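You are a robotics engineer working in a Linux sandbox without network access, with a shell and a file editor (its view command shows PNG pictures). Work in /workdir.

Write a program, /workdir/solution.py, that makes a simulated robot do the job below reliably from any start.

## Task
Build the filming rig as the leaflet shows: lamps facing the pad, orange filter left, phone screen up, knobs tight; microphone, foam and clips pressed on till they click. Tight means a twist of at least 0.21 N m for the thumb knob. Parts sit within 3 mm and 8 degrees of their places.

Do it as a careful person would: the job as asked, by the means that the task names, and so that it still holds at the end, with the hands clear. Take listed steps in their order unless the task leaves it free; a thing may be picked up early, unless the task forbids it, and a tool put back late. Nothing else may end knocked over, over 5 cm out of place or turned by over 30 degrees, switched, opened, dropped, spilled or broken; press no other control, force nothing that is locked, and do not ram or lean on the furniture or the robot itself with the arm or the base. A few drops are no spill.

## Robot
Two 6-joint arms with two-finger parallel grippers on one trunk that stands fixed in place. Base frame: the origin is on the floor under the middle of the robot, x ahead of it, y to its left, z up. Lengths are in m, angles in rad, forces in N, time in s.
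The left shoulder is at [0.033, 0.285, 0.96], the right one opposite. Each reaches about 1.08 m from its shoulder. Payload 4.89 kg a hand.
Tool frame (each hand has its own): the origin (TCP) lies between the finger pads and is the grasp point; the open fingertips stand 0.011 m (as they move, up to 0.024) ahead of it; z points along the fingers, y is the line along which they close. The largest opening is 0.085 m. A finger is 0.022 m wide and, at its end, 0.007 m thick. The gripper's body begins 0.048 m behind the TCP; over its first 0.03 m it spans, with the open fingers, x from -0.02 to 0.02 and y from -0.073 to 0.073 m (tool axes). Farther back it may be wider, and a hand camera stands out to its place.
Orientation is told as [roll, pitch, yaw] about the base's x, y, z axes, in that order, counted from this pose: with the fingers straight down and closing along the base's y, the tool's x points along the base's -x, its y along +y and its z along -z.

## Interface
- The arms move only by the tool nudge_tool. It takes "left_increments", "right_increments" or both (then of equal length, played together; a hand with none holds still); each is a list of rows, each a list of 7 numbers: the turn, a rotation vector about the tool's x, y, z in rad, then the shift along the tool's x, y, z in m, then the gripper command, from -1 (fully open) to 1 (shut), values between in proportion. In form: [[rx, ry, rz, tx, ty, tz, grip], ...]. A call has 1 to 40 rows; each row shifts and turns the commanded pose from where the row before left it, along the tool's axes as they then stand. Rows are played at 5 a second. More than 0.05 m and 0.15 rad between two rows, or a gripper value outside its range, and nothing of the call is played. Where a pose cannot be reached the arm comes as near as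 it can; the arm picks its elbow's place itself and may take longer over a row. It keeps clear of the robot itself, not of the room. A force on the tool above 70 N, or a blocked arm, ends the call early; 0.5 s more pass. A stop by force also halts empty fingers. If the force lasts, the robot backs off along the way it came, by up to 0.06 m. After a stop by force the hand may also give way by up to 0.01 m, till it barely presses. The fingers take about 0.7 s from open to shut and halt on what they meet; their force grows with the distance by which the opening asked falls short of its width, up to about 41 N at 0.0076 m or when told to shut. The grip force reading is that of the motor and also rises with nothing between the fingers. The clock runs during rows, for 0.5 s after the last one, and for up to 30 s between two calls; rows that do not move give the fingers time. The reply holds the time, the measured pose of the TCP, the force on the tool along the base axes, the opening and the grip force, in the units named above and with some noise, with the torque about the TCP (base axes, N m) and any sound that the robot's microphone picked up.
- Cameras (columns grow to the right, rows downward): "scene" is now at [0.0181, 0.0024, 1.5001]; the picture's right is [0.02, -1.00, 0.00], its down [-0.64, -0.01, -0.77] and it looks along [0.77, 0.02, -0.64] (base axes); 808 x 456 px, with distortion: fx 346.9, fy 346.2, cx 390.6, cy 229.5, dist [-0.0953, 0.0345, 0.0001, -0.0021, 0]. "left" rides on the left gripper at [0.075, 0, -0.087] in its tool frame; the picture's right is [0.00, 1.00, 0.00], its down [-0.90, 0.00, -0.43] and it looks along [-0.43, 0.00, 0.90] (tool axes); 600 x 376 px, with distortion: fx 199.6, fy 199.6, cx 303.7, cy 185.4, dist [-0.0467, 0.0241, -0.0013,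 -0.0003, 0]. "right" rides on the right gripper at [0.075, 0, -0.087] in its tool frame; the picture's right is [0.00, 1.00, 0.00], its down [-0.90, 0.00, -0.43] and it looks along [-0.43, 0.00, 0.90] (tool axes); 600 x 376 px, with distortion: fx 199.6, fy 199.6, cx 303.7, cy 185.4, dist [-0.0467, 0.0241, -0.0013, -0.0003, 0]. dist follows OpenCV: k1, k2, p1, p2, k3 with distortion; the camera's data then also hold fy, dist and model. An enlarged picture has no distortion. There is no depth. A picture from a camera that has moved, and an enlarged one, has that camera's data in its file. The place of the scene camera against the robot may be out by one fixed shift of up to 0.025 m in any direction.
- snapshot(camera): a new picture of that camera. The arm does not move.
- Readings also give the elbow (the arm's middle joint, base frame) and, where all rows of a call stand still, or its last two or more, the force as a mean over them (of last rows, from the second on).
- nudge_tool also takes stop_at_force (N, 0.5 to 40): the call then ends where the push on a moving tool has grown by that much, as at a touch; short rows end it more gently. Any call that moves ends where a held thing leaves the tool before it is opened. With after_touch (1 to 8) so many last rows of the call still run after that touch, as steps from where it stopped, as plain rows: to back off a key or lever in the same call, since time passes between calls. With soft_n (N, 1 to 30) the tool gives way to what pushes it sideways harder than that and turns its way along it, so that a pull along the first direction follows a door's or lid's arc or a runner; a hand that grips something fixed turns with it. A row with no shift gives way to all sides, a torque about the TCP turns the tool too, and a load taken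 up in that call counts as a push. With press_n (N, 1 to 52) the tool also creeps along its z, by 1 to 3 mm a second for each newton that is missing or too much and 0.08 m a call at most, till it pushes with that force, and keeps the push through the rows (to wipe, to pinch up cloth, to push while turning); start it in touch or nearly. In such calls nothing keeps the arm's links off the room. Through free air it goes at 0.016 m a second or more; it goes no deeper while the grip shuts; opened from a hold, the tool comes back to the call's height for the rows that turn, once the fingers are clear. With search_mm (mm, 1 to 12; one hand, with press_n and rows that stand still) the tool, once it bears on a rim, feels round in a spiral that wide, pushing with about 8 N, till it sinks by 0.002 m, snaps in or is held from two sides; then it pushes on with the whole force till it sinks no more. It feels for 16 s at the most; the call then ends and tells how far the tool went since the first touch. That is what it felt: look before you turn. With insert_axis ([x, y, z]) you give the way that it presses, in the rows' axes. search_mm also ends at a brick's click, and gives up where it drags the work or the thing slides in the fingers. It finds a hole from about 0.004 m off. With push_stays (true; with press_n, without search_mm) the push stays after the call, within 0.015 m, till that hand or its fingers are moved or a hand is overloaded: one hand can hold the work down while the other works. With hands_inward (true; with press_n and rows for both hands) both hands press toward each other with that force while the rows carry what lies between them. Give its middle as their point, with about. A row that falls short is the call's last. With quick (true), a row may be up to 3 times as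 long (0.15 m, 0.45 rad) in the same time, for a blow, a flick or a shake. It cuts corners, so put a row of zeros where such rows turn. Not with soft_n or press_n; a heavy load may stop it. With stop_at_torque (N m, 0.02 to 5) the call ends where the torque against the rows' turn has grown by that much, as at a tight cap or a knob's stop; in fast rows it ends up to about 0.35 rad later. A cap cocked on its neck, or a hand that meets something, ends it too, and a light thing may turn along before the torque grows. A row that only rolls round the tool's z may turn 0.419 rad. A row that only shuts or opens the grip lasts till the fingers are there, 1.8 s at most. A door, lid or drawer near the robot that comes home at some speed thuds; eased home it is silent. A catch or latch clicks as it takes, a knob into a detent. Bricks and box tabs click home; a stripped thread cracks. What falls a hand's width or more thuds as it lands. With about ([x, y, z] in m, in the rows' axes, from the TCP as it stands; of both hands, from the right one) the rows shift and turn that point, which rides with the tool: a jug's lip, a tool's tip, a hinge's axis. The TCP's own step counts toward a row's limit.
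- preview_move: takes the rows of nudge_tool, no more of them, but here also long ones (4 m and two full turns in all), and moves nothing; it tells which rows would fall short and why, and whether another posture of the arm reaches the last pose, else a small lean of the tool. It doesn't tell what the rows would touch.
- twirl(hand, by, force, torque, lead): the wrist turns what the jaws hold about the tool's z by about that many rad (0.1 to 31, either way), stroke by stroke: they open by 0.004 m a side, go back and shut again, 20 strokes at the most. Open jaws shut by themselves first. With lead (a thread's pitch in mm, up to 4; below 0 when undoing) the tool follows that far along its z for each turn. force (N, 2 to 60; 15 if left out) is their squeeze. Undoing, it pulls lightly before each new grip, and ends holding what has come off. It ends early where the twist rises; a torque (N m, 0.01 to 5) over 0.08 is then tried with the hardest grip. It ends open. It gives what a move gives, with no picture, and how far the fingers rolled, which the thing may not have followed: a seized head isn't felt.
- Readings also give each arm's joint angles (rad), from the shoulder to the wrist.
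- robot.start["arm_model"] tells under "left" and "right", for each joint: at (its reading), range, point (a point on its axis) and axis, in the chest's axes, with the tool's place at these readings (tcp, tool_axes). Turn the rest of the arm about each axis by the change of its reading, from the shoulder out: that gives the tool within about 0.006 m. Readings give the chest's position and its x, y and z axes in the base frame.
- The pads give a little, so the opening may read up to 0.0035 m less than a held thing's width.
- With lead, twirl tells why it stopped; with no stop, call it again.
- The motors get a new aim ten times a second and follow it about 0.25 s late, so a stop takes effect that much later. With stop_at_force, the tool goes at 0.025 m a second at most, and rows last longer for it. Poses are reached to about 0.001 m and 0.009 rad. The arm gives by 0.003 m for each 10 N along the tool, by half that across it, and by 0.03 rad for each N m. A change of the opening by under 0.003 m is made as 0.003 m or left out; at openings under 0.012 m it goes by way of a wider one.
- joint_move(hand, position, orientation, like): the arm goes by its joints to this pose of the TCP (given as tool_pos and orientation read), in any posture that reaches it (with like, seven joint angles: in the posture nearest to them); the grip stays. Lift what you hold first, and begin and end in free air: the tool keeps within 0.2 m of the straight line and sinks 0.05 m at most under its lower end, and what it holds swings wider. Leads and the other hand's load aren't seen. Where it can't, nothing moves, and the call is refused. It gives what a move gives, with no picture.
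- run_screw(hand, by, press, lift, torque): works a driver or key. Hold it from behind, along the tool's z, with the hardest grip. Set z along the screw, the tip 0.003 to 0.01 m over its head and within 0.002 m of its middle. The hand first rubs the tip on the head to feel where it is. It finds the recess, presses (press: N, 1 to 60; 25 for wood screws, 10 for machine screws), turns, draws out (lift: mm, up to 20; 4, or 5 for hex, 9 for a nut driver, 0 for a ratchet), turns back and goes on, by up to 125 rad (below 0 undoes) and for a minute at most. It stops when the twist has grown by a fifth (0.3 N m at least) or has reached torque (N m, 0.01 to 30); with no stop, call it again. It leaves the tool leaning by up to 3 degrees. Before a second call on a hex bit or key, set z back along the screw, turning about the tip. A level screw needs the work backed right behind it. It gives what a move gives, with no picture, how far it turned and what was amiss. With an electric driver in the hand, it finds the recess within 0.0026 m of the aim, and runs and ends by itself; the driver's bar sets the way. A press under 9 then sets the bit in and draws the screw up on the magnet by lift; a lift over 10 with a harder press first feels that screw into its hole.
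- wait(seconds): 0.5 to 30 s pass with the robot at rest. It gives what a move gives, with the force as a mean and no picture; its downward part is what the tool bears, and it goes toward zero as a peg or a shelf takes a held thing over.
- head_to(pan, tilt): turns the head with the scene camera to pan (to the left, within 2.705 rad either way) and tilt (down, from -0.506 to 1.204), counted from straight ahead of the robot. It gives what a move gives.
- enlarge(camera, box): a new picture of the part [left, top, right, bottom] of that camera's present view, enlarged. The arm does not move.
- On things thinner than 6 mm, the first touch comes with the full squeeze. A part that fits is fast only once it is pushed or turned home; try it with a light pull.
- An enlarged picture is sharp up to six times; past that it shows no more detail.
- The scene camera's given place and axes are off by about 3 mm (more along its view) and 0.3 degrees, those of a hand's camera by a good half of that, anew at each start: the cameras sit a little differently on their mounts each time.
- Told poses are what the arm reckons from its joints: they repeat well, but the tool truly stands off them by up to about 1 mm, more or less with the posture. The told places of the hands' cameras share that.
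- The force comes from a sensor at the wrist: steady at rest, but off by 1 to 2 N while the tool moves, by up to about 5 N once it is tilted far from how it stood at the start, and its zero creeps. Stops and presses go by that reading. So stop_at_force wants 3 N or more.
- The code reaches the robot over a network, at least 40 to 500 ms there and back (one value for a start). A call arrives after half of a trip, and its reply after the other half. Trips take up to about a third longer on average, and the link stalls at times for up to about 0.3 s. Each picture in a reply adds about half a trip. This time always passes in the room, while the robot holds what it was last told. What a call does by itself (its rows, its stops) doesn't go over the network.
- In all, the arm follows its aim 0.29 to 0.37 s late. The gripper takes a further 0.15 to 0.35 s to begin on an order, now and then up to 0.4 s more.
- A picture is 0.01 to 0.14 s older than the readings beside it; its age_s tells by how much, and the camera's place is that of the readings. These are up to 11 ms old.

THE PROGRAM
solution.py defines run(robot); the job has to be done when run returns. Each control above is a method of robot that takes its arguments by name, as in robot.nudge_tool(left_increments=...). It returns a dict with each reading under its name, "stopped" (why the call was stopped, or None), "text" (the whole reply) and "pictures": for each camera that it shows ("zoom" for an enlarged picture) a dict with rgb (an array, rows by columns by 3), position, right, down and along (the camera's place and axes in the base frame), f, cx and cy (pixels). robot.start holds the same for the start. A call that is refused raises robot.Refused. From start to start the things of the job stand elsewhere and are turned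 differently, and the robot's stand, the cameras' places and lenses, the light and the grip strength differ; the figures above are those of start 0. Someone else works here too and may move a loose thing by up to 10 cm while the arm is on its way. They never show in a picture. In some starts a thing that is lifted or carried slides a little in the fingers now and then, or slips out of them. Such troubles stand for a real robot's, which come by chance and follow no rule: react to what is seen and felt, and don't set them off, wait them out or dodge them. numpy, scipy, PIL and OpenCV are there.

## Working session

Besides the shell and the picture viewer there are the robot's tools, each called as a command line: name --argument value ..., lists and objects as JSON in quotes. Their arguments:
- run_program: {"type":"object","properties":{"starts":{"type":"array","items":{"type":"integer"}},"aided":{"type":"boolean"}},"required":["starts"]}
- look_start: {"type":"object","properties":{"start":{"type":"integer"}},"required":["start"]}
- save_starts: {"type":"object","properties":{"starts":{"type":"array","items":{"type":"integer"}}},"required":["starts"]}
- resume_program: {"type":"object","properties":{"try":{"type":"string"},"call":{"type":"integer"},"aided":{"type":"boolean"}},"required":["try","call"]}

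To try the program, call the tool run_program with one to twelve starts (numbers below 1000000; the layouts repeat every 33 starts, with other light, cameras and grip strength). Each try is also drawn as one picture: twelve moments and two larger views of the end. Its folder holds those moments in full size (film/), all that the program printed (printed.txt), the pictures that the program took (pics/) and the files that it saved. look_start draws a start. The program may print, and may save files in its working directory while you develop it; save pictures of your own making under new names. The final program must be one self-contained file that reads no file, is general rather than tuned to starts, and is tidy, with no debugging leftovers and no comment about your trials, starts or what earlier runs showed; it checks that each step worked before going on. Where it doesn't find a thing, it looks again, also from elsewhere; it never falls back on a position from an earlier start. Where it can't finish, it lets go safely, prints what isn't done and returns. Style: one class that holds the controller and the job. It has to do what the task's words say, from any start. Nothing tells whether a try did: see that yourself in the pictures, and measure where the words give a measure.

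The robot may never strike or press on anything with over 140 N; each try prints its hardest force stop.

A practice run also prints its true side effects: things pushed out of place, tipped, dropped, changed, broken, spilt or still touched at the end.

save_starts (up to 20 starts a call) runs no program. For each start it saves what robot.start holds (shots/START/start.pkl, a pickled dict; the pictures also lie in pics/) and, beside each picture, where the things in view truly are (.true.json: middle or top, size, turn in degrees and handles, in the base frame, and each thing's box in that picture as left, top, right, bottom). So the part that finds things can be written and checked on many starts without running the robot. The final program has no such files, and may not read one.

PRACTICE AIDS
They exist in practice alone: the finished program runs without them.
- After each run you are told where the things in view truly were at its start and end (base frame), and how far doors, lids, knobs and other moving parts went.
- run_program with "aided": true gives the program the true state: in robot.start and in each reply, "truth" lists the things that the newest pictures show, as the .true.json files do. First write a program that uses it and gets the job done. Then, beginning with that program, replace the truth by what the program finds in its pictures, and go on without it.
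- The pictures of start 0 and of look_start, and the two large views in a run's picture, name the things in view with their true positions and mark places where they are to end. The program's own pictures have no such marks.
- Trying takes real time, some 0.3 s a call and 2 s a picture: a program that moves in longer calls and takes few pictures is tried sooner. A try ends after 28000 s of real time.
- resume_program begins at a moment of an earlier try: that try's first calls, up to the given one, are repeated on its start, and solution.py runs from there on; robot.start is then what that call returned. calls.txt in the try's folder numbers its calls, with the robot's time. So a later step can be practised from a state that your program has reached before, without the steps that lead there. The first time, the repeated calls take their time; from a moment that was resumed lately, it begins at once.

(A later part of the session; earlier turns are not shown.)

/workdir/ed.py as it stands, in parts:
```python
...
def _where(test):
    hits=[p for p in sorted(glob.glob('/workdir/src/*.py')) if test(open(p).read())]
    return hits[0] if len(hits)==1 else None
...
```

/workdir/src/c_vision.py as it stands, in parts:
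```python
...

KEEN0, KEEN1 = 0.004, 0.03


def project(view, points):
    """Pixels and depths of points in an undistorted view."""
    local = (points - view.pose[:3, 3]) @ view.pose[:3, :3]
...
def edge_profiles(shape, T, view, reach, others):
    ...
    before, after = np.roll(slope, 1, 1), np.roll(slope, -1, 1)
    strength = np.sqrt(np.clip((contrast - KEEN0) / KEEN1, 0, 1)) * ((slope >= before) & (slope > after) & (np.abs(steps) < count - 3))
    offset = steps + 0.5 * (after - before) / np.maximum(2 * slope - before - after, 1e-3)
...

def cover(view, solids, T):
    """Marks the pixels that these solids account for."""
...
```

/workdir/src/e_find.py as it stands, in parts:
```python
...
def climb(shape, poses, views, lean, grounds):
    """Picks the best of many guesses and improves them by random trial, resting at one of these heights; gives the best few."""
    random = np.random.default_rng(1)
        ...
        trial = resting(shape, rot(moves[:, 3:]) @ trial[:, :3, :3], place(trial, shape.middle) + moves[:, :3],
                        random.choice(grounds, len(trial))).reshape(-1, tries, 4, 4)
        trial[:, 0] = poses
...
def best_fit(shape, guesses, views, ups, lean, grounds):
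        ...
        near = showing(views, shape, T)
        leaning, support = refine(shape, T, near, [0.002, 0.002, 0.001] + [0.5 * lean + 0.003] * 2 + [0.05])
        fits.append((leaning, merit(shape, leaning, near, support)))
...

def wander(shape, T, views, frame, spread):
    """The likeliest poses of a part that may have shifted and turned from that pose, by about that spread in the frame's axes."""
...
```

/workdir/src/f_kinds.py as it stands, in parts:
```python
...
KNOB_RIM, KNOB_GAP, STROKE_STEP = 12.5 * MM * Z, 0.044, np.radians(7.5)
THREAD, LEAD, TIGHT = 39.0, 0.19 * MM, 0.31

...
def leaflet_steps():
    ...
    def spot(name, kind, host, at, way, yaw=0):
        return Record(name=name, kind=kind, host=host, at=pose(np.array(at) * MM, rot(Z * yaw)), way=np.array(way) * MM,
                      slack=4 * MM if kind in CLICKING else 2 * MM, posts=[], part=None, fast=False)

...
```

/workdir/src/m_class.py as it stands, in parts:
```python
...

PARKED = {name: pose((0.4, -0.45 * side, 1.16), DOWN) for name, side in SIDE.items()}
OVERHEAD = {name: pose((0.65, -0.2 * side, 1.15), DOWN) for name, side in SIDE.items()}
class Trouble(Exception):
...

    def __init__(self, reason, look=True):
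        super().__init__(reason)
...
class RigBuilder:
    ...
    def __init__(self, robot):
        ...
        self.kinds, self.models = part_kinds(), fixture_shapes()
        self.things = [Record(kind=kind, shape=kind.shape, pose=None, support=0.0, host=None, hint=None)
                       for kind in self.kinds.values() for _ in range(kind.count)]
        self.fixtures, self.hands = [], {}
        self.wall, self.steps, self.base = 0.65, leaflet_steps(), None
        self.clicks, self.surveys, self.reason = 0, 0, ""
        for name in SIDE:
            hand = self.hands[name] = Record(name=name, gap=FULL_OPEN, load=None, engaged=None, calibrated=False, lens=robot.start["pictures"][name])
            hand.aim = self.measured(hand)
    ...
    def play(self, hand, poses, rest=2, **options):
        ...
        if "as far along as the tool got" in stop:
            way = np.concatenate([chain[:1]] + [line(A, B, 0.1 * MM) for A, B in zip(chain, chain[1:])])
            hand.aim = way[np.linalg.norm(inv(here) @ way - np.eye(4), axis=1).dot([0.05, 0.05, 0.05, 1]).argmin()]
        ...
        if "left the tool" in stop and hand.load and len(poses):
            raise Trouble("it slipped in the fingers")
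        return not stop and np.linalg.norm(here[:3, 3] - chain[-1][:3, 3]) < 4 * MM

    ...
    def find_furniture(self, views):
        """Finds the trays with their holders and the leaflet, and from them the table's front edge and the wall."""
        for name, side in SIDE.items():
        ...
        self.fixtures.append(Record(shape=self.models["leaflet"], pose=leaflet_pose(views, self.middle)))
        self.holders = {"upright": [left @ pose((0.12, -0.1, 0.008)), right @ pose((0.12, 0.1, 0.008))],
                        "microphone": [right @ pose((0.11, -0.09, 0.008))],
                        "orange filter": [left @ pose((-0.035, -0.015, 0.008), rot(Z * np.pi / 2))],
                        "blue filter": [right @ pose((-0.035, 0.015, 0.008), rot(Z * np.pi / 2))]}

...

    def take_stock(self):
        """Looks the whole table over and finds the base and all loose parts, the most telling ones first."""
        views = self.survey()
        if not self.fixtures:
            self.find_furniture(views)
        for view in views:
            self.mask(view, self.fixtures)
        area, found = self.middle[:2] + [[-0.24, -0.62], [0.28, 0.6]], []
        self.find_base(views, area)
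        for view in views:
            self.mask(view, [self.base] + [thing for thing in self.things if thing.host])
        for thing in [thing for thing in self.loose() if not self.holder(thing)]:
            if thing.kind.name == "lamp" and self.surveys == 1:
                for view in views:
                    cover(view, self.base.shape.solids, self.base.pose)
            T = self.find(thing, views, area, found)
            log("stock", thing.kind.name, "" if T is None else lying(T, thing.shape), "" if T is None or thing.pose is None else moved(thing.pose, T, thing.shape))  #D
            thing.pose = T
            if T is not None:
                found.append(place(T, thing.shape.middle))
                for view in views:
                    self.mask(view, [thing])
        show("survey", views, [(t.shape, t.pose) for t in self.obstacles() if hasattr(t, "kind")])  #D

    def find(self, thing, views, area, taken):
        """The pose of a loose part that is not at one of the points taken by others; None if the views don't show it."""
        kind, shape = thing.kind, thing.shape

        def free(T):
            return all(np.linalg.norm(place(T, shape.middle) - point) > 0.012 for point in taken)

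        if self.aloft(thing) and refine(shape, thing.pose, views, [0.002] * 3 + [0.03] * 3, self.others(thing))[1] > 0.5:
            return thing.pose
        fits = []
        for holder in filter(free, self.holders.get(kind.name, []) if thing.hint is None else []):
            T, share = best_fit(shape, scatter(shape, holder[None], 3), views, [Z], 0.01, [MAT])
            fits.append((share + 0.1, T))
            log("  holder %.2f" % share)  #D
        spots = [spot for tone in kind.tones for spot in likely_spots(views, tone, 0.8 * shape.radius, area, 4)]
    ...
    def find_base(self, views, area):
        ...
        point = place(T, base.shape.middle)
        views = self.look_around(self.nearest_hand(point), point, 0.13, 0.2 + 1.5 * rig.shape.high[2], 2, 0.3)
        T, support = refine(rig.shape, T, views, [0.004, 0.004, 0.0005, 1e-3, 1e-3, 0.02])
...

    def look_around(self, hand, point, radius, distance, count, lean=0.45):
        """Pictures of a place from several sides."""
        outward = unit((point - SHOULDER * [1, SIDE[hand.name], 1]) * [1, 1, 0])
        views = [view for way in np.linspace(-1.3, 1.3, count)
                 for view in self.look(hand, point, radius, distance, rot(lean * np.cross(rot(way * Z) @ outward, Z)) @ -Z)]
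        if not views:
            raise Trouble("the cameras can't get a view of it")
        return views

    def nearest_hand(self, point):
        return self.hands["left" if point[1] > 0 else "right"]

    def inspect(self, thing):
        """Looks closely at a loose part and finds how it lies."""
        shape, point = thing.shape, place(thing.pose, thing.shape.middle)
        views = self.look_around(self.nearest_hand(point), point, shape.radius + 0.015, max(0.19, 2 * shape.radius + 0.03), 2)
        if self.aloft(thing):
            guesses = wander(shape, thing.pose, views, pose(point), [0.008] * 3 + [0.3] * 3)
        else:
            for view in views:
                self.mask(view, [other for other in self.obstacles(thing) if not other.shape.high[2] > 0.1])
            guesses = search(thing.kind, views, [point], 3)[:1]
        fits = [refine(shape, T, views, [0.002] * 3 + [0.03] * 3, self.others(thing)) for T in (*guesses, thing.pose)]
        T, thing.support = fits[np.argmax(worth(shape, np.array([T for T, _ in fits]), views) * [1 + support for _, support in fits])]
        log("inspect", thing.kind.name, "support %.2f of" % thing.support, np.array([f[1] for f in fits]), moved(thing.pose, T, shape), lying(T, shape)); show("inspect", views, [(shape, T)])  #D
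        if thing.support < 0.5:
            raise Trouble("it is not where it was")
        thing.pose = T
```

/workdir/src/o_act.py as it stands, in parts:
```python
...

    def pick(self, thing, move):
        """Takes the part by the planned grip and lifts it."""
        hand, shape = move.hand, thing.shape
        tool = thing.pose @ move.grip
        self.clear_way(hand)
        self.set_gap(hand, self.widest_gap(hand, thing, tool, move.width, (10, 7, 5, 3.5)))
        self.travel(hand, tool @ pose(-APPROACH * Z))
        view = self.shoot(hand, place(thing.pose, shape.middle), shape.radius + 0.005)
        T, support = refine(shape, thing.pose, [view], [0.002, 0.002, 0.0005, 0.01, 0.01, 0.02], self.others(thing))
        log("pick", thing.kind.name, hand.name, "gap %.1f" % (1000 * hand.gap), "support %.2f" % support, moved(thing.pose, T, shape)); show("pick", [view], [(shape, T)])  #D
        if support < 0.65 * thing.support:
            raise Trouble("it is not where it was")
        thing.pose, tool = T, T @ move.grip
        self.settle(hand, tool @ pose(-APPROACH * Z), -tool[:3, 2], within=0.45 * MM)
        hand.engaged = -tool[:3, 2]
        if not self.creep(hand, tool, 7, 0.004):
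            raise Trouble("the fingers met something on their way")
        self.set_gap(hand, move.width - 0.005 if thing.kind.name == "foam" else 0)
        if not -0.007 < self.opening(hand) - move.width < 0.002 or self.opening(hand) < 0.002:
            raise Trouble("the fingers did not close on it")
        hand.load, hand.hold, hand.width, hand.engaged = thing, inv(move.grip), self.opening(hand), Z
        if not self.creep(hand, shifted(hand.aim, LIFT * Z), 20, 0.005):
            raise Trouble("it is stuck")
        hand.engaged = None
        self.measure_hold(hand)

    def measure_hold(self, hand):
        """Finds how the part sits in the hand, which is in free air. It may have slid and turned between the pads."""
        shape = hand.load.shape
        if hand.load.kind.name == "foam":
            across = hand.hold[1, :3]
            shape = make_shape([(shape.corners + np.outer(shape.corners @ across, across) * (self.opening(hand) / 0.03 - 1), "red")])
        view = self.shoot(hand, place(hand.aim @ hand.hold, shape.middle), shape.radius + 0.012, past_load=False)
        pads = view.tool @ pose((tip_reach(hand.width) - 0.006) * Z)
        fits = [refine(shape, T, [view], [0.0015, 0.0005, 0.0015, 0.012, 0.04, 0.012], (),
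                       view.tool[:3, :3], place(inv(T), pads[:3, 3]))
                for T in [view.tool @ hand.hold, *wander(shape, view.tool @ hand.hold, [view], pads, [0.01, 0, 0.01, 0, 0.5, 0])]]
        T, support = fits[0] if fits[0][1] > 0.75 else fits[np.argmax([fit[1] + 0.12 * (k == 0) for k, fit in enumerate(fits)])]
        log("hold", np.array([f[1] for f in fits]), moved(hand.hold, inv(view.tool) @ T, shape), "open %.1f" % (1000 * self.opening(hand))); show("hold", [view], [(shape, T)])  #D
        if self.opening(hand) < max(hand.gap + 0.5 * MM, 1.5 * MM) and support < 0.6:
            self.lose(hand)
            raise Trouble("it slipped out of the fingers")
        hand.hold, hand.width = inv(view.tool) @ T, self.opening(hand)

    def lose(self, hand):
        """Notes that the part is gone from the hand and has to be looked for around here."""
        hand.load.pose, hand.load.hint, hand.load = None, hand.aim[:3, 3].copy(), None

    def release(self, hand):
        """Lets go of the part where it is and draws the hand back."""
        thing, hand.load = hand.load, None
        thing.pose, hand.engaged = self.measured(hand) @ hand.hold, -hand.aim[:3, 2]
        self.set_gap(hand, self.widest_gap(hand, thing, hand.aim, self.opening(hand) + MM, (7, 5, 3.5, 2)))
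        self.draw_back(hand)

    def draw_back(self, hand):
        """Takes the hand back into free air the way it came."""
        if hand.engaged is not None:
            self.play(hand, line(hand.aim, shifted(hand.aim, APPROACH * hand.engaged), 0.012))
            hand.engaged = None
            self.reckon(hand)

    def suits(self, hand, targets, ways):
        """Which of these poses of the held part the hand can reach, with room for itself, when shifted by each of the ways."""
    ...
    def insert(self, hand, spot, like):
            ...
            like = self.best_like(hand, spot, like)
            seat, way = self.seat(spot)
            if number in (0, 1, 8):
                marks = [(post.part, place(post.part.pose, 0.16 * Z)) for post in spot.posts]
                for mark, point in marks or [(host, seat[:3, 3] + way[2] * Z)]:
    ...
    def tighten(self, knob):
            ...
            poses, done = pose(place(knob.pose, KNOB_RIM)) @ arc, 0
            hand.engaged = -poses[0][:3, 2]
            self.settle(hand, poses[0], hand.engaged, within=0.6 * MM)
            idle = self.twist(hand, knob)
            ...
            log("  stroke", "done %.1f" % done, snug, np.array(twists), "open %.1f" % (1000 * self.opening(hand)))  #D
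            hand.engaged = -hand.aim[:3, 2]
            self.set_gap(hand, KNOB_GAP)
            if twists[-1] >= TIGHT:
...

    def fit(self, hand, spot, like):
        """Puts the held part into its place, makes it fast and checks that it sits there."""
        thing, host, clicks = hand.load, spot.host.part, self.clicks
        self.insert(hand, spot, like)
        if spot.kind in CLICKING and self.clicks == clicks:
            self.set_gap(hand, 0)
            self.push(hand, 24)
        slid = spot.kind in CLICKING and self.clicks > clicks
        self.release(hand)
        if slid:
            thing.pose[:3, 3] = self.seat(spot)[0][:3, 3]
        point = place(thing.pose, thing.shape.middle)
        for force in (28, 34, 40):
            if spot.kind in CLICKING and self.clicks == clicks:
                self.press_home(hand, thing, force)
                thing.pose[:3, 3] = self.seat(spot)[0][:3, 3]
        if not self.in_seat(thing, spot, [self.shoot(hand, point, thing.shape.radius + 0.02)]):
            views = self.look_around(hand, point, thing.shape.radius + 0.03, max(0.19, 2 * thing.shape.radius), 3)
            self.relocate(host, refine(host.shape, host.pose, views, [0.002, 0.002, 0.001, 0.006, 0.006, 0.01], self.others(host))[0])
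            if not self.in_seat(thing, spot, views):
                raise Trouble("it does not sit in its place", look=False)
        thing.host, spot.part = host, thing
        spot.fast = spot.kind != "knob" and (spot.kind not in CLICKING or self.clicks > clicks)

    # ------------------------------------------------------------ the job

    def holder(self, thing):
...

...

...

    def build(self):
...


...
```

```bash
cd /workdir; cp -r src src_bak_021; cat > tmp/e.py <<'E'
import sys; sys.path.insert(0,'/workdir')
from ed import *
sub('''

KEEN0, KEEN1 = 0.004, 0.03

''','''
''', 'np.clip((contrast - KEEN0) / KEEN1, 0, 1)','np.clip((contrast - 0.004) / 0.03, 0, 1)')

# ---- finding
fn('resting','''
def relief(things):
    """A function that gives the height of the table, or of these things on it, under points."""
    def cells(points):
        return np.clip(((points[..., :2] - [0.4, -0.8]) / (2.5 * MM)).astype(np.int32), 0, 639)

    heights = np.full((640, 640), TABLE, np.float32)
    for points in sorted((place(thing.pose, solid) for thing in things for solid in thing.shape.solids), key=lambda p: p[:, 2].max()):
        cv2.fillConvexPoly(heights, cv2.convexHull(cells(points)), points[:, 2].max())
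    heights = cv2.erode(heights, np.ones((3, 3))).T
    return lambda points: heights[tuple(np.moveaxis(cells(points), -1, 0))]


def resting(shape, turns, spots, ground):
    """Poses with these rotations that have their middles over the spots and rest at that height or on that relief."""
    poses = np.tile(np.eye(4), (len(turns), 1, 1))
    poses[:, :3, :3] = turns
    poses[:, :2, 3] = (np.asarray(spots)[..., :3] - turns @ shape.middle)[:, :2]
    if callable(ground):
        points = place(poses, shape.edge[::len(shape.edge) // 90 + 1])
        poses[:, 2, 3] = (ground(points) - points[..., 2]).max(1)
    else:
        poses[:, 2, 3] = ground - (turns[:, 2] @ shape.corners.T).min(1)
    return poses
''')
sub('''resting at one of these heights; gives the best few."""''','''resting at one of these heights or on a relief; gives the best few."""''',
'''                        random.choice(grounds, len(trial))).reshape(-1, tries, 4, 4)''','''                        grounds if callable(grounds) else random.choice(grounds, len(trial))).reshape(-1, tries, 4, 4)''',
'''        leaning, support = refine(shape, T, near, [0.002, 0.002, 0.001] + [0.5 * lean + 0.003] * 2 + [0.05])''',
'''        leaning, support = refine(shape, T, near, [0.002, 0.002, 0.003 if callable(grounds) else 0.001] + [0.5 * lean + 0.003] * 2 + [0.05])''',
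'''def wander(shape''','''def rummage(kind, views, spots, spreads, ground):
    """Like search, for a part that may have fallen on other things and lie any way up, about that far from one of the spots."""
    random, turns, guesses = np.random.default_rng(len(spots)), ways_to_lie([Z, -Z, X, -X, Y, -Y], 1, 3), []
    turns = turns[np.abs(turns[:, 2] @ np.array(all_ups(kind)).T).max(1) > 0.9]
    for _ in range(20):
        picks = random.integers(len(spots), size=10000)
        leans = random.normal(size=(len(picks), 3)) * [1, 1, 0] * random.choice([0, 0.15, 0.5], (len(picks), 1))
        middles = np.array(spots)[picks] + random.normal(size=(len(picks), 3)) * np.array(spreads)[picks, None]
        guesses.append(resting(kind.shape, rot(leans) @ random.choice(turns, len(picks)), middles, ground))
    return best_fit(kind.shape, np.concatenate(guesses), views, all_ups(kind), 0.1, ground)


def wander(shape''')

# ---- class
fn('__init__','') if False else None
sub('''        self.things = [Record(kind=kind, shape=kind.shape, pose=None, support=0.0, host=None, hint=None)''',
'''        self.things = [Record(kind=kind, shape=kind.shape, pose=None, support=0.0, host=None, hint=None, misses=[])''',
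'''        self.fixtures, self.hands = [], {}''','''        self.fixtures, self.decoys, self.hands = [], [], {}''',
'''        self.clicks, self.surveys, self.reason = 0, 0, ""''','''        self.clicks, self.surveys, self.mishaps, self.stale = 0, 0, 0, True''',
'''load=None, engaged=None, calibrated''','''load=None, retreat=[], calibrated''',
'''            raise Trouble("it slipped in the fingers")
''','''            self.play(hand, [], 5)
            self.check_grip(hand)
            raise Trouble("it slipped in the fingers", look=False)
''')

fn('take_stock','''
    def take_stock(self):
        """Looks the whole table over and finds the base and all loose parts, the most telling ones first."""
        views = self.survey()
        if not self.fixtures:
            self.find_furniture(views)
        self.mask(views, self.fixtures)
        self.find_base(views)
        self.check_rig()
        bare = [Record(**{**vars(view), "free": view.free.copy()}) for view in views]
        self.mask(views, [self.base] + [thing for thing in self.things if thing.host])
        doubtful = []
        for thing in [thing for thing in self.loose() if not self.holder(thing)]:
            fit = self.recheck(thing, bare if self.aloft(thing) else views)
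            if fit[1] > 0.45:
                self.mask(views, [thing])
            else:
                doubtful.append((thing, fit))
                thing.pose = None
        for thing, (T, score) in doubtful:
            if thing.kind.name == "lamp" and self.surveys == 1:
                for view in views:
                    cover(view, self.base.shape.solids, self.base.pose)
            thing.pose = self.find(thing, views, bare, [] if T is None else [(T, score + 0.21)])
            log("stock", thing.kind.name, "" if thing.pose is None else lying(thing.pose, thing.shape), "" if T is None or thing.pose is None else moved(T, thing.pose, thing.shape))  #D
            self.mask(views, [thing] * (thing.pose is not None))
        show("survey", views, [(t.shape, t.pose) for t in self.obstacles() if hasattr(t, "kind")])  #D
        self.stale = False

    def recheck(self, thing, views):
        """The pose of a loose part near where it was last seen, and its merit."""
        if thing.pose is None:
            return None, 0.0
        views = showing(views, thing.shape, thing.pose)
        T, support = refine(thing.shape, thing.pose, views, [0.002, 0.002, 0.0005, 0.02, 0.02, 0.03], self.others(thing))
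        log("  recheck", thing.kind.name, "%.2f %.2f" % (support, merit(thing.shape, T, views, support)), moved(thing.pose, T, thing.shape))  #D
        return thing.pose, merit(thing.shape, T, views, support)
''')
fn('find','''
    def find(self, thing, views, bare, fits):
        """The likeliest pose of a loose part, of the given fits and those that the views suggest; None if there is none.

        The bare views also show what lies on the rig.
        """
        kind, shape = thing.kind, thing.shape

        def score(fit):
            middle = place(fit[0], shape.middle)
            taken = any(np.linalg.norm(place(other.pose, other.shape.middle) - middle) < 0.012 for other in self.obstacles(thing))
            return fit[1] - taken - 0.15 * sum(name == kind.name and np.linalg.norm(point - middle) < 0.015 for name, point in self.decoys)

        spots = [spot for tone in kind.tones for spot in likely_spots(views, tone, 0.8 * shape.radius, self.area, 4)]
        if spots:
            fits.append(search(kind, views, spots))
        if thing.hint is not None and max(map(score, fits), default=0) < 0.6:
            spots += [spot for tone in kind.tones for spot in likely_spots(bare, tone, 0.8 * shape.radius, thing.hint[:2] + [[-0.1], [0.1]], 2)]
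            spreads = [0.005 + 0.3 * shape.radius] * len(spots) + [0.01, 0.03, 0.03, 0.06, 0.06]
            fits += [rummage(kind, bare, spots + 5 * [thing.hint], spreads, ground) for ground in self.reliefs(thing)]
            fits += [self.recheck(Record(**{**vars(thing), "pose": self.seat(spot)[0]}), bare)
                     for spot in self.next_step() if spot.kind == kind.name and spot.part is None]
        log("  shares", np.array([fit[1] for fit in fits]), np.array([score(fit) for fit in fits]))  #D
        return max((fit for fit in fits if score(fit) > 0.2), key=score, default=(None, 0))[0]

    def reliefs(self, thing):
        """What the part may have come to rest on: the low things alone and, if there are any, the high ones too."""
        things = [other for other in self.obstacles(thing) if other is not self.fixtures[2]]
        low = [other for other in things if other.pose[2, 3] < TABLE + 0.1]
        return [relief(low)] + [relief(things)] * (len(low) < len(things))
''')
fn('mask','''
    def mask(self, views, things):
        """Marks what these things and the wall hide in the views; parts may lie on the plates of trays and base."""
        beyond = [np.array(list(product(xs, ys, [0]))) for xs, ys in (((-0.4, 0, 0.4), (0.635, 0.9)), ((-0.5, -0.2), (0.4, 0.9)))]
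        for view in views:
            cover(view, beyond, pose(self.middle))
            for thing in things:
                cover(view, thing.shape.solids[int(thing.shape.radius > 0.15):] or thing.shape.solids, thing.pose)
''')
sub('''        self.holders = {"upright": [left @ pose((0.12, -0.1, 0.008)), right @ pose((0.12, 0.1, 0.008))],
                        "microphone": [right @ pose((0.11, -0.09, 0.008))],
                        "orange filter": [left @ pose((-0.035, -0.015, 0.008), rot(Z * np.pi / 2))],
                        "blue filter": [right @ pose((-0.035, 0.015, 0.008), rot(Z * np.pi / 2))]}''',
'''        self.area = self.middle[:2] + [[-0.24, -0.62], [0.28, 0.6]]
        holders = {"upright": [left @ pose((0.12, -0.1, 0.008)), right @ pose((0.12, 0.1, 0.008))],
                   "microphone": [right @ pose((0.11, -0.09, 0.008))],
                   "orange filter": [left @ pose((-0.035, -0.015, 0.008), rot(Z * np.pi / 2))],
                   "blue filter": [right @ pose((-0.035, 0.015, 0.008), rot(Z * np.pi / 2))]}
        for thing in self.things:
            if thing.kind.name in holders:
                thing.pose = holders[thing.kind.name].pop()''',
'''"""Finds the trays with their holders and the leaflet, and from them the table's front edge and the wall."""''',
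'''"""Finds the trays and the leaflet, and from them the table's front edge, the wall and where the holders have their parts."""''')
fn('find_base','''
    def rig_shape(self):
        """The base with all that is built on it, as one shape."""
        base = self.things[0]
        solids = [(place(inv(base.pose) @ thing.pose, points), tone) for thing in self.things if thing.host
                  for points, tone in zip(thing.shape.solids, thing.shape.tones)]
        return make_shape(list(zip(base.shape.solids, base.shape.tones)) + solids, pitch=4) if solids else base.shape

    def find_base(self, views):
        """Finds the base roughly, with what is built on it."""
        base = self.things[0]
        rig = Record(**{**vars(base.kind), "shape": self.rig_shape()})
        if self.base is None:
            base.pose = search(rig, views, likely_spots(views, "slate", 0.13, self.area, 4) or [self.middle])[0]
        else:
            fits = [refine(rig.shape, guess, views, ON_TABLE)
                    for guess in (base.pose, search(rig, views, [place(base.pose, rig.shape.middle)], 8)[0])]
            log("rig", np.array([fit[1] for fit in fits]), moved(base.pose, fits[1][0], base.shape))  #D
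            self.relocate(base, fits[int(fits[1][1] > fits[0][1] + 0.1)][0])

    def check_rig(self):
        """Takes a close look at the base and what is built on it. Parts that have left their places count as loose again."""
        base, shape, first = self.things[0], self.rig_shape(), self.steps[0][0]
        point = place(base.pose, shape.middle)
        views = self.look_around(self.nearest_hand(point), point, 0.14, 0.23 + shape.high[2], 2, 0.3)
        T, support = refine(shape, base.pose, views, ON_TABLE)
        log("base", support, moved(base.pose, T, base.shape), lying(T, base.shape)); show("base", views, [(shape, T)])  #D
        if support < 0.5:
            raise Trouble("the base can't be found")
        self.relocate(base, T)
        self.base, first.part, first.fast = base, base, True
        for spot in [spot for step in self.steps[1:] for spot in step if spot.part]:
            if any(support.part is None for support in [spot.host] + spot.posts) or not self.confirm(spot.part, spot, views):
                spot.part.host, spot.part.hint = None, spot.part.pose[:3, 3].copy()
                spot.part, spot.fast = None, False
''')
sub('''PARKED = {name''','''ON_TABLE = [0.004, 0.004, 0.0005, 0.001, 0.001, 0.02]
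PARKED = {name''')
fn('look_around','''
    def look_around(self, hand, point, radius, distance, count, lean=0.45):
        """Pictures of a place from several sides, which change with each mishap."""
        outward = unit((point - SHOULDER * [1, SIDE[hand.name], 1]) * [1, 1, 0])
        views = [view for way in np.linspace(-1.3, 1.3, count) + 0.9 * self.mishaps
                 for view in self.look(hand, point, radius, distance, rot(lean * np.cross(rot(way * Z) @ outward, Z)) @ -Z)]
        if not views:
            raise Trouble("the cameras can't get a view of it")
        return views
''')
fn('inspect','''
    def inspect(self, thing):
        """Looks closely at a loose part and finds how it lies."""
        shape, point = thing.shape, place(thing.pose, thing.shape.middle)
        views = self.look_around(self.nearest_hand(point), point, shape.radius + 0.015, max(0.19, 2 * shape.radius + 0.03), 2)

        def fitted(guess):
            T, support = refine(shape, guess, views, [0.002] * 3 + [0.03] * 3, self.others(thing))
            return merit(shape, T, views, support), support, T

        fits = [fitted(thing.pose)]
        if not self.aloft(thing):
            masked = copies(views)
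            self.mask(masked, [other for other in self.obstacles(thing) if other.shape.high[2] < 0.1])
            fits.append(fitted(search(thing.kind, masked, [point], 3)[0]))
        if max(fit[1] for fit in fits) < 0.75:
            fits += [fitted(T) for T in wander(shape, thing.pose, views, pose(point), [0.006] * 3 + [0.2] * 3)]
        if max(fit[1] for fit in fits) < 0.7:
            fits += [fitted(rummage(thing.kind, views, [point], [0.3 * shape.radius], ground)[0]) for ground in self.reliefs(thing)]
        score, thing.support, T = max(fits, key=lambda fit: fit[0])
        log("inspect", thing.kind.name, "support %.2f of" % thing.support, np.array([f[1] for f in fits]), np.array([f[0] for f in fits]), moved(thing.pose, T, shape), lying(T, shape)); show("inspect", views, [(shape, T)])  #D
        if thing.support < 0.5 or score < 0.3:
            self.decoys.append((thing.kind.name, point))
            thing.pose, thing.hint = None, point
            raise Trouble("it is not where it was")
        thing.pose = T
''')
sub('''        bare = [Record(**{**vars(view), "free": view.free.copy()}) for view in views]''','''        bare = copies(views)''',
'''def cover(view, solids, T):''','''def copies(views):
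    """The same views, to be covered apart from them."""
    return [Record(**{**vars(view), "free": view.free.copy()}) for view in views]


def cover(view, solids, T):''')

# ---- planning
sub('''        reached = reach_room(hand.name, tools @ pose(-APPROACH * Z)) > 0.002
''','''        above = self.clearance(hand, shifted(tools, 0.2 * Z), hand_balls(width), [], passing=True)
        reached = (reach_room(hand.name, tools @ pose(-APPROACH * Z)) > 0.002) & (above > 0.02)
''',
'''        best, checked = costs.min(2), np.zeros(costs.shape, bool)''',
'''        for name, tool in thing.misses:
            unlike = np.sum(((thing.pose @ kind.grips)[..., :3, :3] - tool[:3, :3]) ** 2, (-1, -2))
            costs[list(self.hands).index(name), 0] += 0.1 + 0.5 * np.exp(-4 * unlike)
        best, checked = costs.min(2), np.zeros(costs.shape, bool)''',
'''        states = [Record(pose=thing.pose, ways=lifted, margin''','''        states = [Record(pose=thing.pose, ways=[0 * Z] + self.way_out(thing), margin''',
'''    def plan(self, thing''','''    def way_out(self, thing):
        """The shifts that take a loose part into free air: up, or first out of a seat that it is partly in."""
        for spot in self.next_step():
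            seat, way = self.seat(spot)
            left = seat[:3, 3] + way - thing.pose[:3, 3]
            if spot.kind == thing.kind.name and np.linalg.norm(left - way / 2) < np.linalg.norm(way) / 2 + 3 * MM:
                return [unit(way) * (left @ unit(way)), unit(way) * (left @ unit(way)) + LIFT * Z]
        return [LIFT * Z]

    def plan(self, thing''')

# ---- acting
fn('pick','''
    def pick(self, thing, move):
        """Takes the part by the planned grip and lifts it. A grip that fails is less liked from then on."""
        hand, shape, soft = move.hand, thing.shape, thing.kind.name == "foam"
        tool = thing.pose @ move.grip
        thing.misses.append((hand.name, tool))
        gap = self.widest_gap(hand, thing, tool, move.width, (10, 7, 5, 3.5))
        self.clear_way(hand)
        self.set_gap(hand, gap)
        self.travel(hand, tool @ pose(-APPROACH * Z))
        view = self.shoot(hand, place(thing.pose, shape.middle), shape.radius + 0.005)
        T, support = refine(shape, thing.pose, [view], [0.002, 0.002, 0.0005, 0.01, 0.01, 0.02], self.others(thing))
        log("pick", thing.kind.name, hand.name, "gap %.1f" % (1000 * hand.gap), "support %.2f" % support, moved(thing.pose, T, shape)); show("pick", [view], [(shape, T)])  #D
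        if support < 0.6 * thing.support:
            thing.hint = place(thing.pose, shape.middle)
            raise Trouble("it is not where it was")
        thing.pose, tool = T, T @ move.grip
        hand.retreat = [tool @ pose(-APPROACH * Z)]
        self.settle(hand, hand.retreat[0], -tool[:3, 2], within=0.45 * MM)
        if not self.creep(hand, tool, 7, 0.004):
            raise Trouble("the fingers met something on their way", look=False)
        for squeeze in (move.width + MM, move.width - 0.005, move.width - 0.005) if soft else [0]:
            self.set_gap(hand, squeeze)
        if not soft and not max(move.width - 0.007, 0.002) < self.opening(hand) < move.width + 0.002:
            self.set_gap(hand, gap)
            raise Trouble("the fingers did not close on it", look=False)
        hand.retreat = [shifted(hand.aim, way) for way in self.way_out(thing)]
        hand.load, hand.hold, hand.width = thing, inv(move.grip), self.opening(hand)
        if not self.play(hand, path([hand.aim] + hand.retreat, 0.005), stop_at_force=20):
            self.play(hand, line(hand.aim, tool, 0.003))
            self.release(hand)
            raise Trouble("it is stuck", look=False)
        hand.retreat, thing.misses = [], thing.misses[:-1]
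        self.measure_hold(hand)
''')
sub('''def swing(hand''','''def path(stops, step):
    """Poses on the straight ways from stop to stop, without the first."""
    return np.concatenate([line(A, B, step) for A, B in zip(stops, stops[1:])])


def swing(hand''',
'''np.concatenate([chain[:1]] + [line(A, B, 0.1 * MM) for A, B in zip(chain, chain[1:])])''','''path(chain[:1] + chain, 0.1 * MM)''')
fn('measure_hold','''
    def measure_hold(self, hand):
        """Finds how the part sits in the hand, which is in free air. It may have slid and turned between the pads."""
        self.check_grip(hand)
        shape, soft = hand.load.shape, hand.load.kind.name == "foam"
        if soft:
            across = hand.hold[1, :3]
            shape = make_shape([(shape.corners + np.outer(shape.corners @ across, across) * (self.opening(hand) / 0.03 - 1), "red")])
        view = self.shoot(hand, place(hand.aim @ hand.hold, shape.middle), shape.radius + 0.012, past_load=False)
        known, pads = view.tool @ hand.hold, view.tool @ pose((tip_reach(hand.width) - 0.006) * Z)

        def fitted(T, sigma):
            return refine(shape, T, [view], sigma, (), pads[:3, :3], place(inv(T), pads[:3, 3]))

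        T, support = fitted(known, [0.0012, 0.0005, 0.0012, 0.012, 0.02, 0.012])
        seen = [support]  #D
        for spread, enough in (([0.004, 0, 0.004, 0.03, 0.1, 0], 0.93), ([0.012, 0.001, 0.012, 0.15, 0.5, 0.15], 0.65)):
            if support < enough:
                fits = [fitted(guess, [0.0015, 0.0005, 0.0015, 0.03, 0.04, 0.02])
                        for guess in (T, *wander(shape, known, [view], pads, spread))]
                T, support = max([(T, support + 0.07)] + fits, key=lambda fit: fit[1])
                seen += [fit[1] for fit in fits]  #D
        log("hold", np.array([support] + seen), moved(hand.hold, inv(view.tool) @ T, shape), "open %.1f" % (1000 * self.opening(hand))); show("hold", [view], [(shape, T)])  #D
        if soft and support < 0.7:
            self.set_gap(hand, 0)
            self.check_grip(hand)
        hand.hold, hand.width = inv(view.tool) @ T, self.opening(hand)
''')
fn('lose','''
    def check_grip(self, hand):
        """If the fingers have met, notes that the part is gone and has to be looked for around here."""
        if self.opening(hand) < 1.5 * MM:
            hand.load.pose, hand.load.hint, hand.load = None, place(hand.aim @ hand.hold, hand.load.shape.middle), None
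            raise Trouble("it slipped out of the fingers")
''')
sub('''        thing.pose, hand.engaged = self.measured(hand) @ hand.hold, -hand.aim[:3, 2]''','''        thing.pose, hand.retreat = self.measured(hand) @ hand.hold, [hand.aim @ pose(-APPROACH * Z)]''')
fn('draw_back','''
    def draw_back(self, hand):
        """Takes the hand back into free air the way it came."""
        stops, hand.retreat = hand.retreat, []
        if stops:
            self.play(hand, path([hand.aim] + stops, 0.004 if hand.load else 0.012))
            self.reckon(hand)
''')
fn('insert','''
    def line_up(self, hand, spot, like, aside):
        """Brings the held part exactly before its seat, or that far aside of it. Gives the pose that it is to reach."""
        (seat, way), corners = self.seat(spot), hand.load.shape.corners
        target = shifted(seat @ like, spot.host.part.pose[:3, :3] @ aside)
        for _ in range(4):
            hold = hand.hold
            self.travel(hand, shifted(target, way + HOVER * Z) @ inv(hold))
            self.measure_hold(hand)
            if np.abs(place(hold, corners) - place(hand.hold, corners)).max() < 3 * MM:
                break
            self.best_like(hand, spot, like)
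        self.settle(hand, shifted(target, way + HOVER * Z) @ inv(hand.hold), Z, hand.hold[:3, 3])
        return target

    def slide_in(self, hand, spot, target):
        """Moves the held part into its seat, and feels around for it if it is stopped short. Tells whether it got there."""
        way, tool = self.seat(spot)[1], target @ inv(hand.hold)

        def short():
            return ((self.measured(hand) @ hand.hold)[:3, 3] - target[:3, 3]) @ unit(way)

        hand.retreat = [shifted(tool, way), shifted(tool, way + HOVER * Z)]
        if spot.kind == "lamp":
            self.creep(hand, shifted(hand.aim, -(HOVER + 3 * MM) * Z), 4, MM)
            tool[2, 3] = hand.retreat[0][2, 3] = hand.aim[2, 3] - 0.4 * MM
            self.play(hand, hand.retreat[:1], 3)
        self.creep(hand, shifted(tool, -0.008 * unit(way)), 8 if spot.kind == "lamp" else 6, 1.3 * MM)
        log("IN", "short %.1f" % (1000 * short()), offset(self, hand, target))  #D
        if short() > spot.slack:
            self.play(hand, [], 1, press_n=10, search_mm=3, insert_axis=(-unit(way) @ hand.aim[:3, :3]).tolist())
            log("IN searched", "short %.1f" % (1000 * short()), offset(self, hand, target))  #D
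        hand.retreat[0] = shifted(hand.aim, way - (short() - MM) * unit(way))
        return short() < spot.slack

    def insert(self, hand, spot, like):
        """Guides the held part into its seat. Where that fails, it looks again and then tries a little to each side."""
        radius = 0.05 if spot.posts else max(0.05, hand.load.shape.high[:2].max() + 0.02)
        for number, aside in enumerate(1.3 * MM * np.array([0 * Z, 0 * Z, X, -X, Y, -Y])):
            like = self.best_like(hand, spot, like)
            seat, way = self.seat(spot)
            marks = [(post.part, place(post.part.pose, 0.16 * Z)) for post in spot.posts] or [(spot.host.part, seat[:3, 3] + way[2] * Z)]
            for mark, point in marks if number in (0, 1, 4) else []:
                self.peek(hand, shifted(seat @ like, way + HOVER * Z) @ inv(hand.hold), mark, point, radius)
            if self.slide_in(hand, spot, self.line_up(hand, spot, like, aside)):
                return
            self.draw_back(hand)
        self.put_down(hand)
        raise Trouble("it does not go in", look=False)
''')
sub('''            hand.engaged = -poses[0][:3, 2]
            self.settle(hand, poses[0], hand.engaged, within=0.6 * MM)''','''            hand.retreat = [poses[0] @ pose(-APPROACH * Z)]
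            self.settle(hand, poses[0], -poses[0][:3, 2], within=0.6 * MM)''',
'''            hand.engaged = -hand.aim[:3, 2]
''','''            hand.retreat = [hand.aim @ pose(-APPROACH * Z)]
''')
fn('in_seat','''
    def misfit(self, spot, thing, T):
        """How far a part at that pose is shifted and turned from its seat."""
        seat, middle = self.seat(spot)[0], thing.shape.middle * Z
        turn = np.linalg.norm(rotvec((inv(seat @ like_turns(thing.kind.turns)) @ T)[:, :3, :3]), axis=1).min()
        return place(T, middle) - place(seat, middle), angle(T[:3, 2], seat[:3, 2]) if thing.kind.turns == ROUND else turn

    def in_seat(self, thing, spot, views):
        """Whether the views show the part in its seat."""
        T, support = refine(thing.shape, thing.pose, views, [0.001, 0.001, 0.002, 0.02, 0.02, 0.02], self.others(thing))
        shift, turn = self.misfit(spot, thing, T)
        log("RESULT", spot.name, len(views), "%.2f" % support, 1000 * shift, "%.1f deg" % np.degrees(turn)); show("result", views, [(thing.shape, T)], self.others(thing))  #D
        if support > 0.45:
            self.relocate(thing, T)
        return support > 0.45 and np.linalg.norm(shift) < 2.6 * MM and turn < np.radians(6)

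    def confirm(self, thing, spot, views):
        """Whether the part sits in its place; if the views leave a doubt, it is looked at closely."""
        if self.in_seat(thing, spot, views):
            return True
        host, point, radius = spot.host.part, place(thing.pose, thing.shape.middle), thing.shape.radius
        views = self.look_around(self.nearest_hand(point), point, radius + 0.03, max(0.19, 2 * radius), 3)
        T, support = refine(host.shape, host.pose, views, [0.002, 0.002, 0.001, 0.006, 0.006, 0.01], self.others(host))
        if support > 0.45:
            self.relocate(host, T)
        return self.in_seat(thing, spot, views)
''')
fn('fit','''
    def fit(self, hand, spot, like):
        """Puts the held part into its place."""
        thing, clicks = hand.load, self.clicks
        self.insert(hand, spot, like)
        if spot.kind in CLICKING and self.clicks == clicks:
            self.set_gap(hand, 0)
            self.push(hand, 24)
        self.release(hand)
        self.secure(hand, thing, spot, clicks)

    def secure(self, hand, thing, spot, clicks):
        """Presses a part that stands in its seat till there is one more click, if it is to click, and checks how it sits."""
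        if spot.kind in CLICKING:
            for force in (28, 34, 40):
                if self.clicks == clicks:
                    self.press_home(hand, thing, force)
            if self.clicks == clicks:
                raise Trouble("it gives no click", look=False)
            thing.pose[:3, 3] = self.seat(spot)[0][:3, 3]
        point = place(thing.pose, thing.shape.middle)
        in_sight = angle(point - (hand.aim @ hand.mount)[:3, 3], hand.aim[:3, 2]) < 0.7
        if not self.confirm(thing, spot, [self.shoot(hand, point, thing.shape.radius + 0.02)] if in_sight else []):
            raise Trouble("it does not sit in its place", look=False)
        thing.host, spot.part, spot.fast = spot.host.part, thing, spot.kind != "knob"
''')
fn('choose','''
    def choose(self, spots):
        """The next of these places to fill, with the part for it; mishaps step through the other choices."""
        things = [thing for thing in self.loose() if thing.kind.name in [spot.kind for spot in spots]]
        costs = {}
        for (i, thing), (j, spot) in product(enumerate(things), enumerate(spots)):
            if thing.kind.name == spot.kind and thing.pose is not None:
                seat, way = self.seat(spot)
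                there = self.holder(thing).aim if self.holder(thing) else thing.pose
                distance = np.linalg.norm(seat[:3, 3] - there[:3, 3])
                costs[i, j] = distance + (-9 if self.holder(thing) or distance < 0.01 else min(self.plan(thing, seat, way)[0], 3))
        if not costs:
            raise Trouble("its part can't be found")
        order = sorted(costs, key=lambda pair: 1.01 * costs[pair] + costs.get((1 - pair[0], 1 - pair[1]), 0) * (costs[pair] > 0))
        i, j = order[self.mishaps // 2 % len(order) * (costs[order[0]] > 0)]
        return things[i], spots[j]
''')
sub('''        if self.holder(thing):
            self.measure_hold(self.holder(thing))
            return self.fit(self.holder(thing), spot, np.eye(4))
''','''        for hand in self.hands.values():
            if hand.load is thing:
                self.measure_hold(hand)
                return self.fit(hand, spot, np.eye(4))
            if hand.load:
                self.put_down(hand)
''',
'''            seat, way = self.seat(spot)
            cost, move = self.plan(thing, seat, way)
''','''            (seat, way), (shift, turn) = self.seat(spot), self.misfit(spot, thing, thing.pose)
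            if np.linalg.norm(shift) < spot.slack and turn < 0.1 and self.mishaps % 3 == 1:
                return self.secure(self.nearest_hand(seat[:3, 3]), thing, spot, self.clicks)
            cost, move = self.plan(thing, seat, way)
''')
fn('free_hands','')
fn('make_fast','')
fn('work_on','''
    def next_step(self):
        """The first step of the leaflet that is not done; empty if all are."""
        return next((step for step in self.steps if not all(spot.fast for spot in step)), [])

    def advance(self):
        """Takes the job one part further. Tells whether the rig is built and checked."""
        for hand in self.hands.values():
            self.draw_back(hand)
        if self.stale:
            self.take_stock()
        step = self.next_step()
        knobs = [spot for spot in step if spot.part and not spot.fast]
        if not step:
            self.check_rig()
            self.stale = bool(self.next_step())
            return not self.stale
        if knobs:
            self.tighten(knobs[0].part)
            knobs[0].fast, knobs[0].at = True, pose((0, 0, KNOB_SEATED))
        else:
            self.bring(*self.choose([spot for spot in step if spot.part is None]))
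        return False
''')
fn('build','''
    def build(self):
        """Works through the leaflet as far as it gets, takes the hands away and tells what is left undone."""
        built, reason = False, "the parts do not stay in their places"
        for _ in range(60):
            if checkpoint(self, (self.next_step() or [Record(kind="end")])[0].kind): raise SystemExit  #D
            try:
                built, self.mishaps = self.advance(), 0
            except (Trouble, self.robot.Refused) as trouble:
                log("TROUBLE", trouble)  #D
                self.mishaps, reason = self.mishaps + 1, str(trouble)
                self.stale |= getattr(trouble, "look", True) or self.mishaps % 3 == 0
            if built or self.mishaps == 9:
                break
        for hand in self.hands.values():
            try:
                self.draw_back(hand)
                if hand.load:
                    self.put_down(hand)
                self.follow(hand, PARKED[hand.name])
            except (Trouble, self.robot.Refused) as trouble:
                print(f"The {hand.name} hand stays where it is, as {trouble}.")
        undone = [spot.name for step in self.steps for spot in step if not spot.fast] or ["the last check"]
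        print("The rig is built." if built else f"Not done, as {reason}: {', '.join(undone)}.")
''')
sub('''THREAD, LEAD, TIGHT = 39.0, 0.19 * MM, 0.31''','''THREAD, LEAD, TIGHT, KNOB_SEATED = 39.0, 0.19 * MM, 0.31, 157.8 * MM''',
'slack=4 * MM if kind in CLICKING','slack=5 * MM if kind in CLICKING')
E
python tmp/e.py; grep -n "engaged\|self.lose\|self.reason\|self.holders" src/*.py; python -c "import load"; grep -h "IN .*" logs/019*15.log logs/020*2.log | tail -12 | cut -c1-100
```

```text
 299   635 IN 0 6 short -0.8 off [-0.2 -0.1 -0.8] r [ 0.  -0.1  0.2] F [0.1 0.4 1.2]
 335   703 IN 0 6 short 0.6 off [ 0.2 -0.3  0.6] r [ 0.1  0.2 -0.2] F [-0.6 -0.2  1.1]
 363   762 IN 0 6 short -0.5 off [-0.2 -0.3 -0.5] r [ 0.1 -0.2 -0. ] F [ 0.  -0.4  1.5]
 393   822 IN 0 6 short -1.0 off [ 1.7 -0.5 -1. ] r [-0.1 -0.1 -0.1] F [ 1.2 -0.6  1.2]
 458   992 IN 0 6 short -0.2 off [-0.3  0.9 -0.2] r [ 0.1  0.1 -0. ] F [-0.5 -0.1  0.4]
 491  1060 IN 0 6 short -1.2 off [ 0.1  0.6 -1.2] r [ 0.  -0.1  0.3] F [-0.4 -0.8  1.6]
 522  1120 IN 0 6 short 0.0 off [0.8 0.3 0. ] r [ 0.2  0.  -0.2] F [ 0.7 -0.7  1.4]
 656  1507 IN 0 6 short 0.1 off [0.3 0.2 0.1] r [ 0.1 -0.3  0.1] F [-0.4  0.4  0.4]
 804  1925 IN 0 6 short 2.8 off [ 0.4 -0.2  2.8] r [0.  0.2 0.1] F [-0.5  0.1  1.2]
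 805  1928 IN 0 14 short -0.6 off [ 0.2 -0.2 -0.6] r [-0.3  0.2  0.1] F [-1.   0.5 13. ]
 836  1999 IN 0 6 short 1.8 off [-0.7  0.6  1.8] r [0.  0.  0.1] F [-0.3 -0.1  2.5]
 869  2070 IN 0 6 short 1.4 off [-0.1  0.4  1.4] r [ 0.1  0.1 -0.1] F [ 0.  -1.7  1.5]
```

```bash
cd /workdir; cat > tmp/e.py <<'E'
import sys; sys.path.insert(0,'/workdir')
from ed import *
sub('THREAD, LEAD, TIGHT, KNOB_SEATED = 39.0, 0.19 * MM, 0.31, 157.8 * MM','THREAD, LEAD, TIGHT = 39.0, 0.19 * MM, 0.31',
'knobs[0].fast, knobs[0].at = True, pose((0, 0, KNOB_SEATED))','knobs[0].fast = True',
'''        return place(T, middle) - place(seat, middle), angle(T[:3, 2], seat[:3, 2]) if''','''        shift = place(T, middle) - place(seat, middle)
        shift[2] -= np.clip(shift[2], -THREAD * LEAD, 0) * (spot.kind == "knob")
        return shift, angle(T[:3, 2], seat[:3, 2]) if''',
'hint=None, misses=[])','hint=None, misses=[], clicked=False)',
'''        hand.retreat, thing.misses = [], thing.misses[:-1]''','''        hand.retreat, thing.misses, thing.clicked = [], thing.misses[:-1], False''',
'''        if spot.kind in CLICKING:
            for force''','''        if spot.kind in CLICKING and not thing.clicked:
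            for force''',
'''            thing.pose[:3, 3] = self.seat(spot)[0][:3, 3]
        point''','''            thing.pose[:3, 3], thing.clicked = self.seat(spot)[0][:3, 3], True
        point''')
fn('bring','''
    def bring(self, thing, spot):
        """Takes a part to its place, by way of regrips where it needs them."""
        for hand in self.hands.values():
            if hand.load is thing:
                self.measure_hold(hand)
                return self.fit(hand, spot, np.eye(4))
            if hand.load:
                self.put_down(hand)
        for _ in range(6):
            self.inspect(thing)
            (seat, way), (shift, turn) = self.seat(spot), self.misfit(spot, thing, thing.pose)
            if np.linalg.norm(shift) < spot.slack + 0.6 * MM and turn < 0.1 and self.mishaps % 3 < 2:
                return self.secure(self.nearest_hand(seat[:3, 3]), thing, spot, self.clicks)
            crowd = self.neighbours(thing, seat, 4 * MM)
            cost, move = self.plan(thing, seat, way)
            if cost > 2 and not crowd:
                cost, move = self.plan(thing, seat, way, self.parking(thing, thing.kind.stands))
            if move is None or crowd:
                crowd += self.neighbours(thing, thing.pose, 0.04) + self.neighbours(thing, seat, 0.04)
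                if not crowd:
                    raise Trouble("no grip serves", look=False)
                self.set_aside(crowd[0])
                continue
            log("PLAN", spot.name, "%.2f" % cost, move.hand.name, move.count, "tilt", np.degrees([angle((T @ move.grip)[:3, 2], -Z) for T in (thing.pose, move.target)]), "w", 1000 * move.width)  #D
            self.pick(thing, move)
            if move.last:
                return self.fit(move.hand, spot, inv(seat) @ move.target)
            self.put_down(move.hand, move.target)
        raise Trouble("it can't be stood up")
''')
E
python tmp/e.py; python -m pyflakes --version; python build.py; python -m pyflakes tmp/final.py; cat tmp/stock.py
```

```text
/workdir/tmp/final.py 2001 lines; longest 148
"""stock.py NAME..: first survey offline (NAME = run or sN)"""
from rec import *
from holds import ov,sheet
from findtest import KINDS,MODELS
import load
def blank():
    b=RigBuilder.__new__(RigBuilder); b.kinds,b.models=KINDS,MODELS
    b.things=[Record(kind=k,shape=k.shape,pose=None,support=0.0,host=None,hint=None,decoys=[]) for k in KINDS.values() for _ in range(k.count)]
    b.fixtures=[]; b.steps=leaflet_steps(); b.base=None; b.surveys=1
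    b.hands={n:Record(name=n,gap=FULL_OPEN,load=None,aim=PARKED[n]) for n in SIDE}; b.opening=lambda h:h.gap
    return b
def get(name):
    if name[0]=='s':
        d=pickle.load(open(f'/workdir/data/{name}.pkl','rb')); M={}
        for h in SIDE:
            v=view_of(d[h]['pics'][0]); T,_=refine(FX['fingertips'],v.tool,[v],[.0025]*3+[.004]*3); M[h]=inv(T)@v.pose
        V=[view_of(v,v['tool']@M['right' if i<9 else 'left']) for i,v in enumerate(d['survey'])]
        return int(name[1:]),V,None
    f=sorted(glob.glob(f'/workdir/runs/{name}/ov/*survey.pkl'))[0]
    return int(name.split('start')[1]),views_of(Record(file=f,held=None))[0],views_of(Record(file=f.replace('survey','base'),held=None))[0]
def full_truth(s):
    f=f'/workdir/data/truth{s%33}.json'
    return json.load(open(f)) if os.path.exists(f) else truth(s)
def report(s,things):
    tr=full_truth(s); txt=[]
    for th in things:
        kind,T=th.kind.name,th.pose; m=[t for t in tr if t['kind']==kind]
        if T is None: txt.append(kind+' NONE'); continue
        c=place(T,th.shape.middle); tilt=np.degrees(angle(T[:3,2],Z))
        t=min(m,key=lambda t:np.linalg.norm(c-t['centre'])) if m else None; e=np.linalg.norm(c-t['centre'])*1000 if m else 999
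        if len(m)<th.kind.count and e>50: txt.append('%s ?(%.0f %.0f %.2f)'%(kind,*(c[:2]*1000),th.support)); continue
        dy=(np.degrees(np.arctan2(T[1,0],T[0,0]))-t['yaw']+90)%180-90 if kind in('battery','clip','bridge','pad','phone') else (np.degrees(np.arctan2(T[1,0],T[0,0]))-t['yaw']+180)%360-180 if kind in('lamp','base') else 0
        if e>6 or abs(tilt-t['tilt'])>12 or abs(dy)>8 and t['tilt']<45: txt.append('%s %.2f [!! e%.0f tilt %.0f/%d dy %.0f]'%(kind,th.support,e,tilt,t['tilt'],dy))
        elif th.support<.55: txt.append('%s ok %.2f'%(kind,th.support))
    return ', '.join(txt)
def stock(name):
    s,V,B=get(name); b=blank(); b.survey=lambda:V; b.look_around=lambda *a:B or showing(V,b.things[0].shape,b.things[0].pose)
    L=[]; load.log=lambda *a:L.append(a)
    t=time.time(); b.take_stock(); sh=[a[1] for a in L if a[0]=="  shares"]; print("   ",*["%s%s"%(th.kind.name[:3],np.round(x,2)) for th,x in zip(b.things[1:],sh) if not len(x) or max(x)<.6])
    for th in b.things:
        if th.pose is not None: th.support=refine(th.shape,th.pose,showing(V,th.shape,th.pose),[.002]*3+[.03]*3,b.others(th))[1]
    print(name,'%.0fs'%(time.time()-t),report(s,b.things),flush=True); return b,V
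if __name__=='__main__':
    for name in sys.argv[1:]:
        try: stock(name)
        except Exception as e: print(name,'EXC',traceback.format_exc()[-300:])
python3.13: No module named pyflakes
python3.13: No module named pyflakes
```

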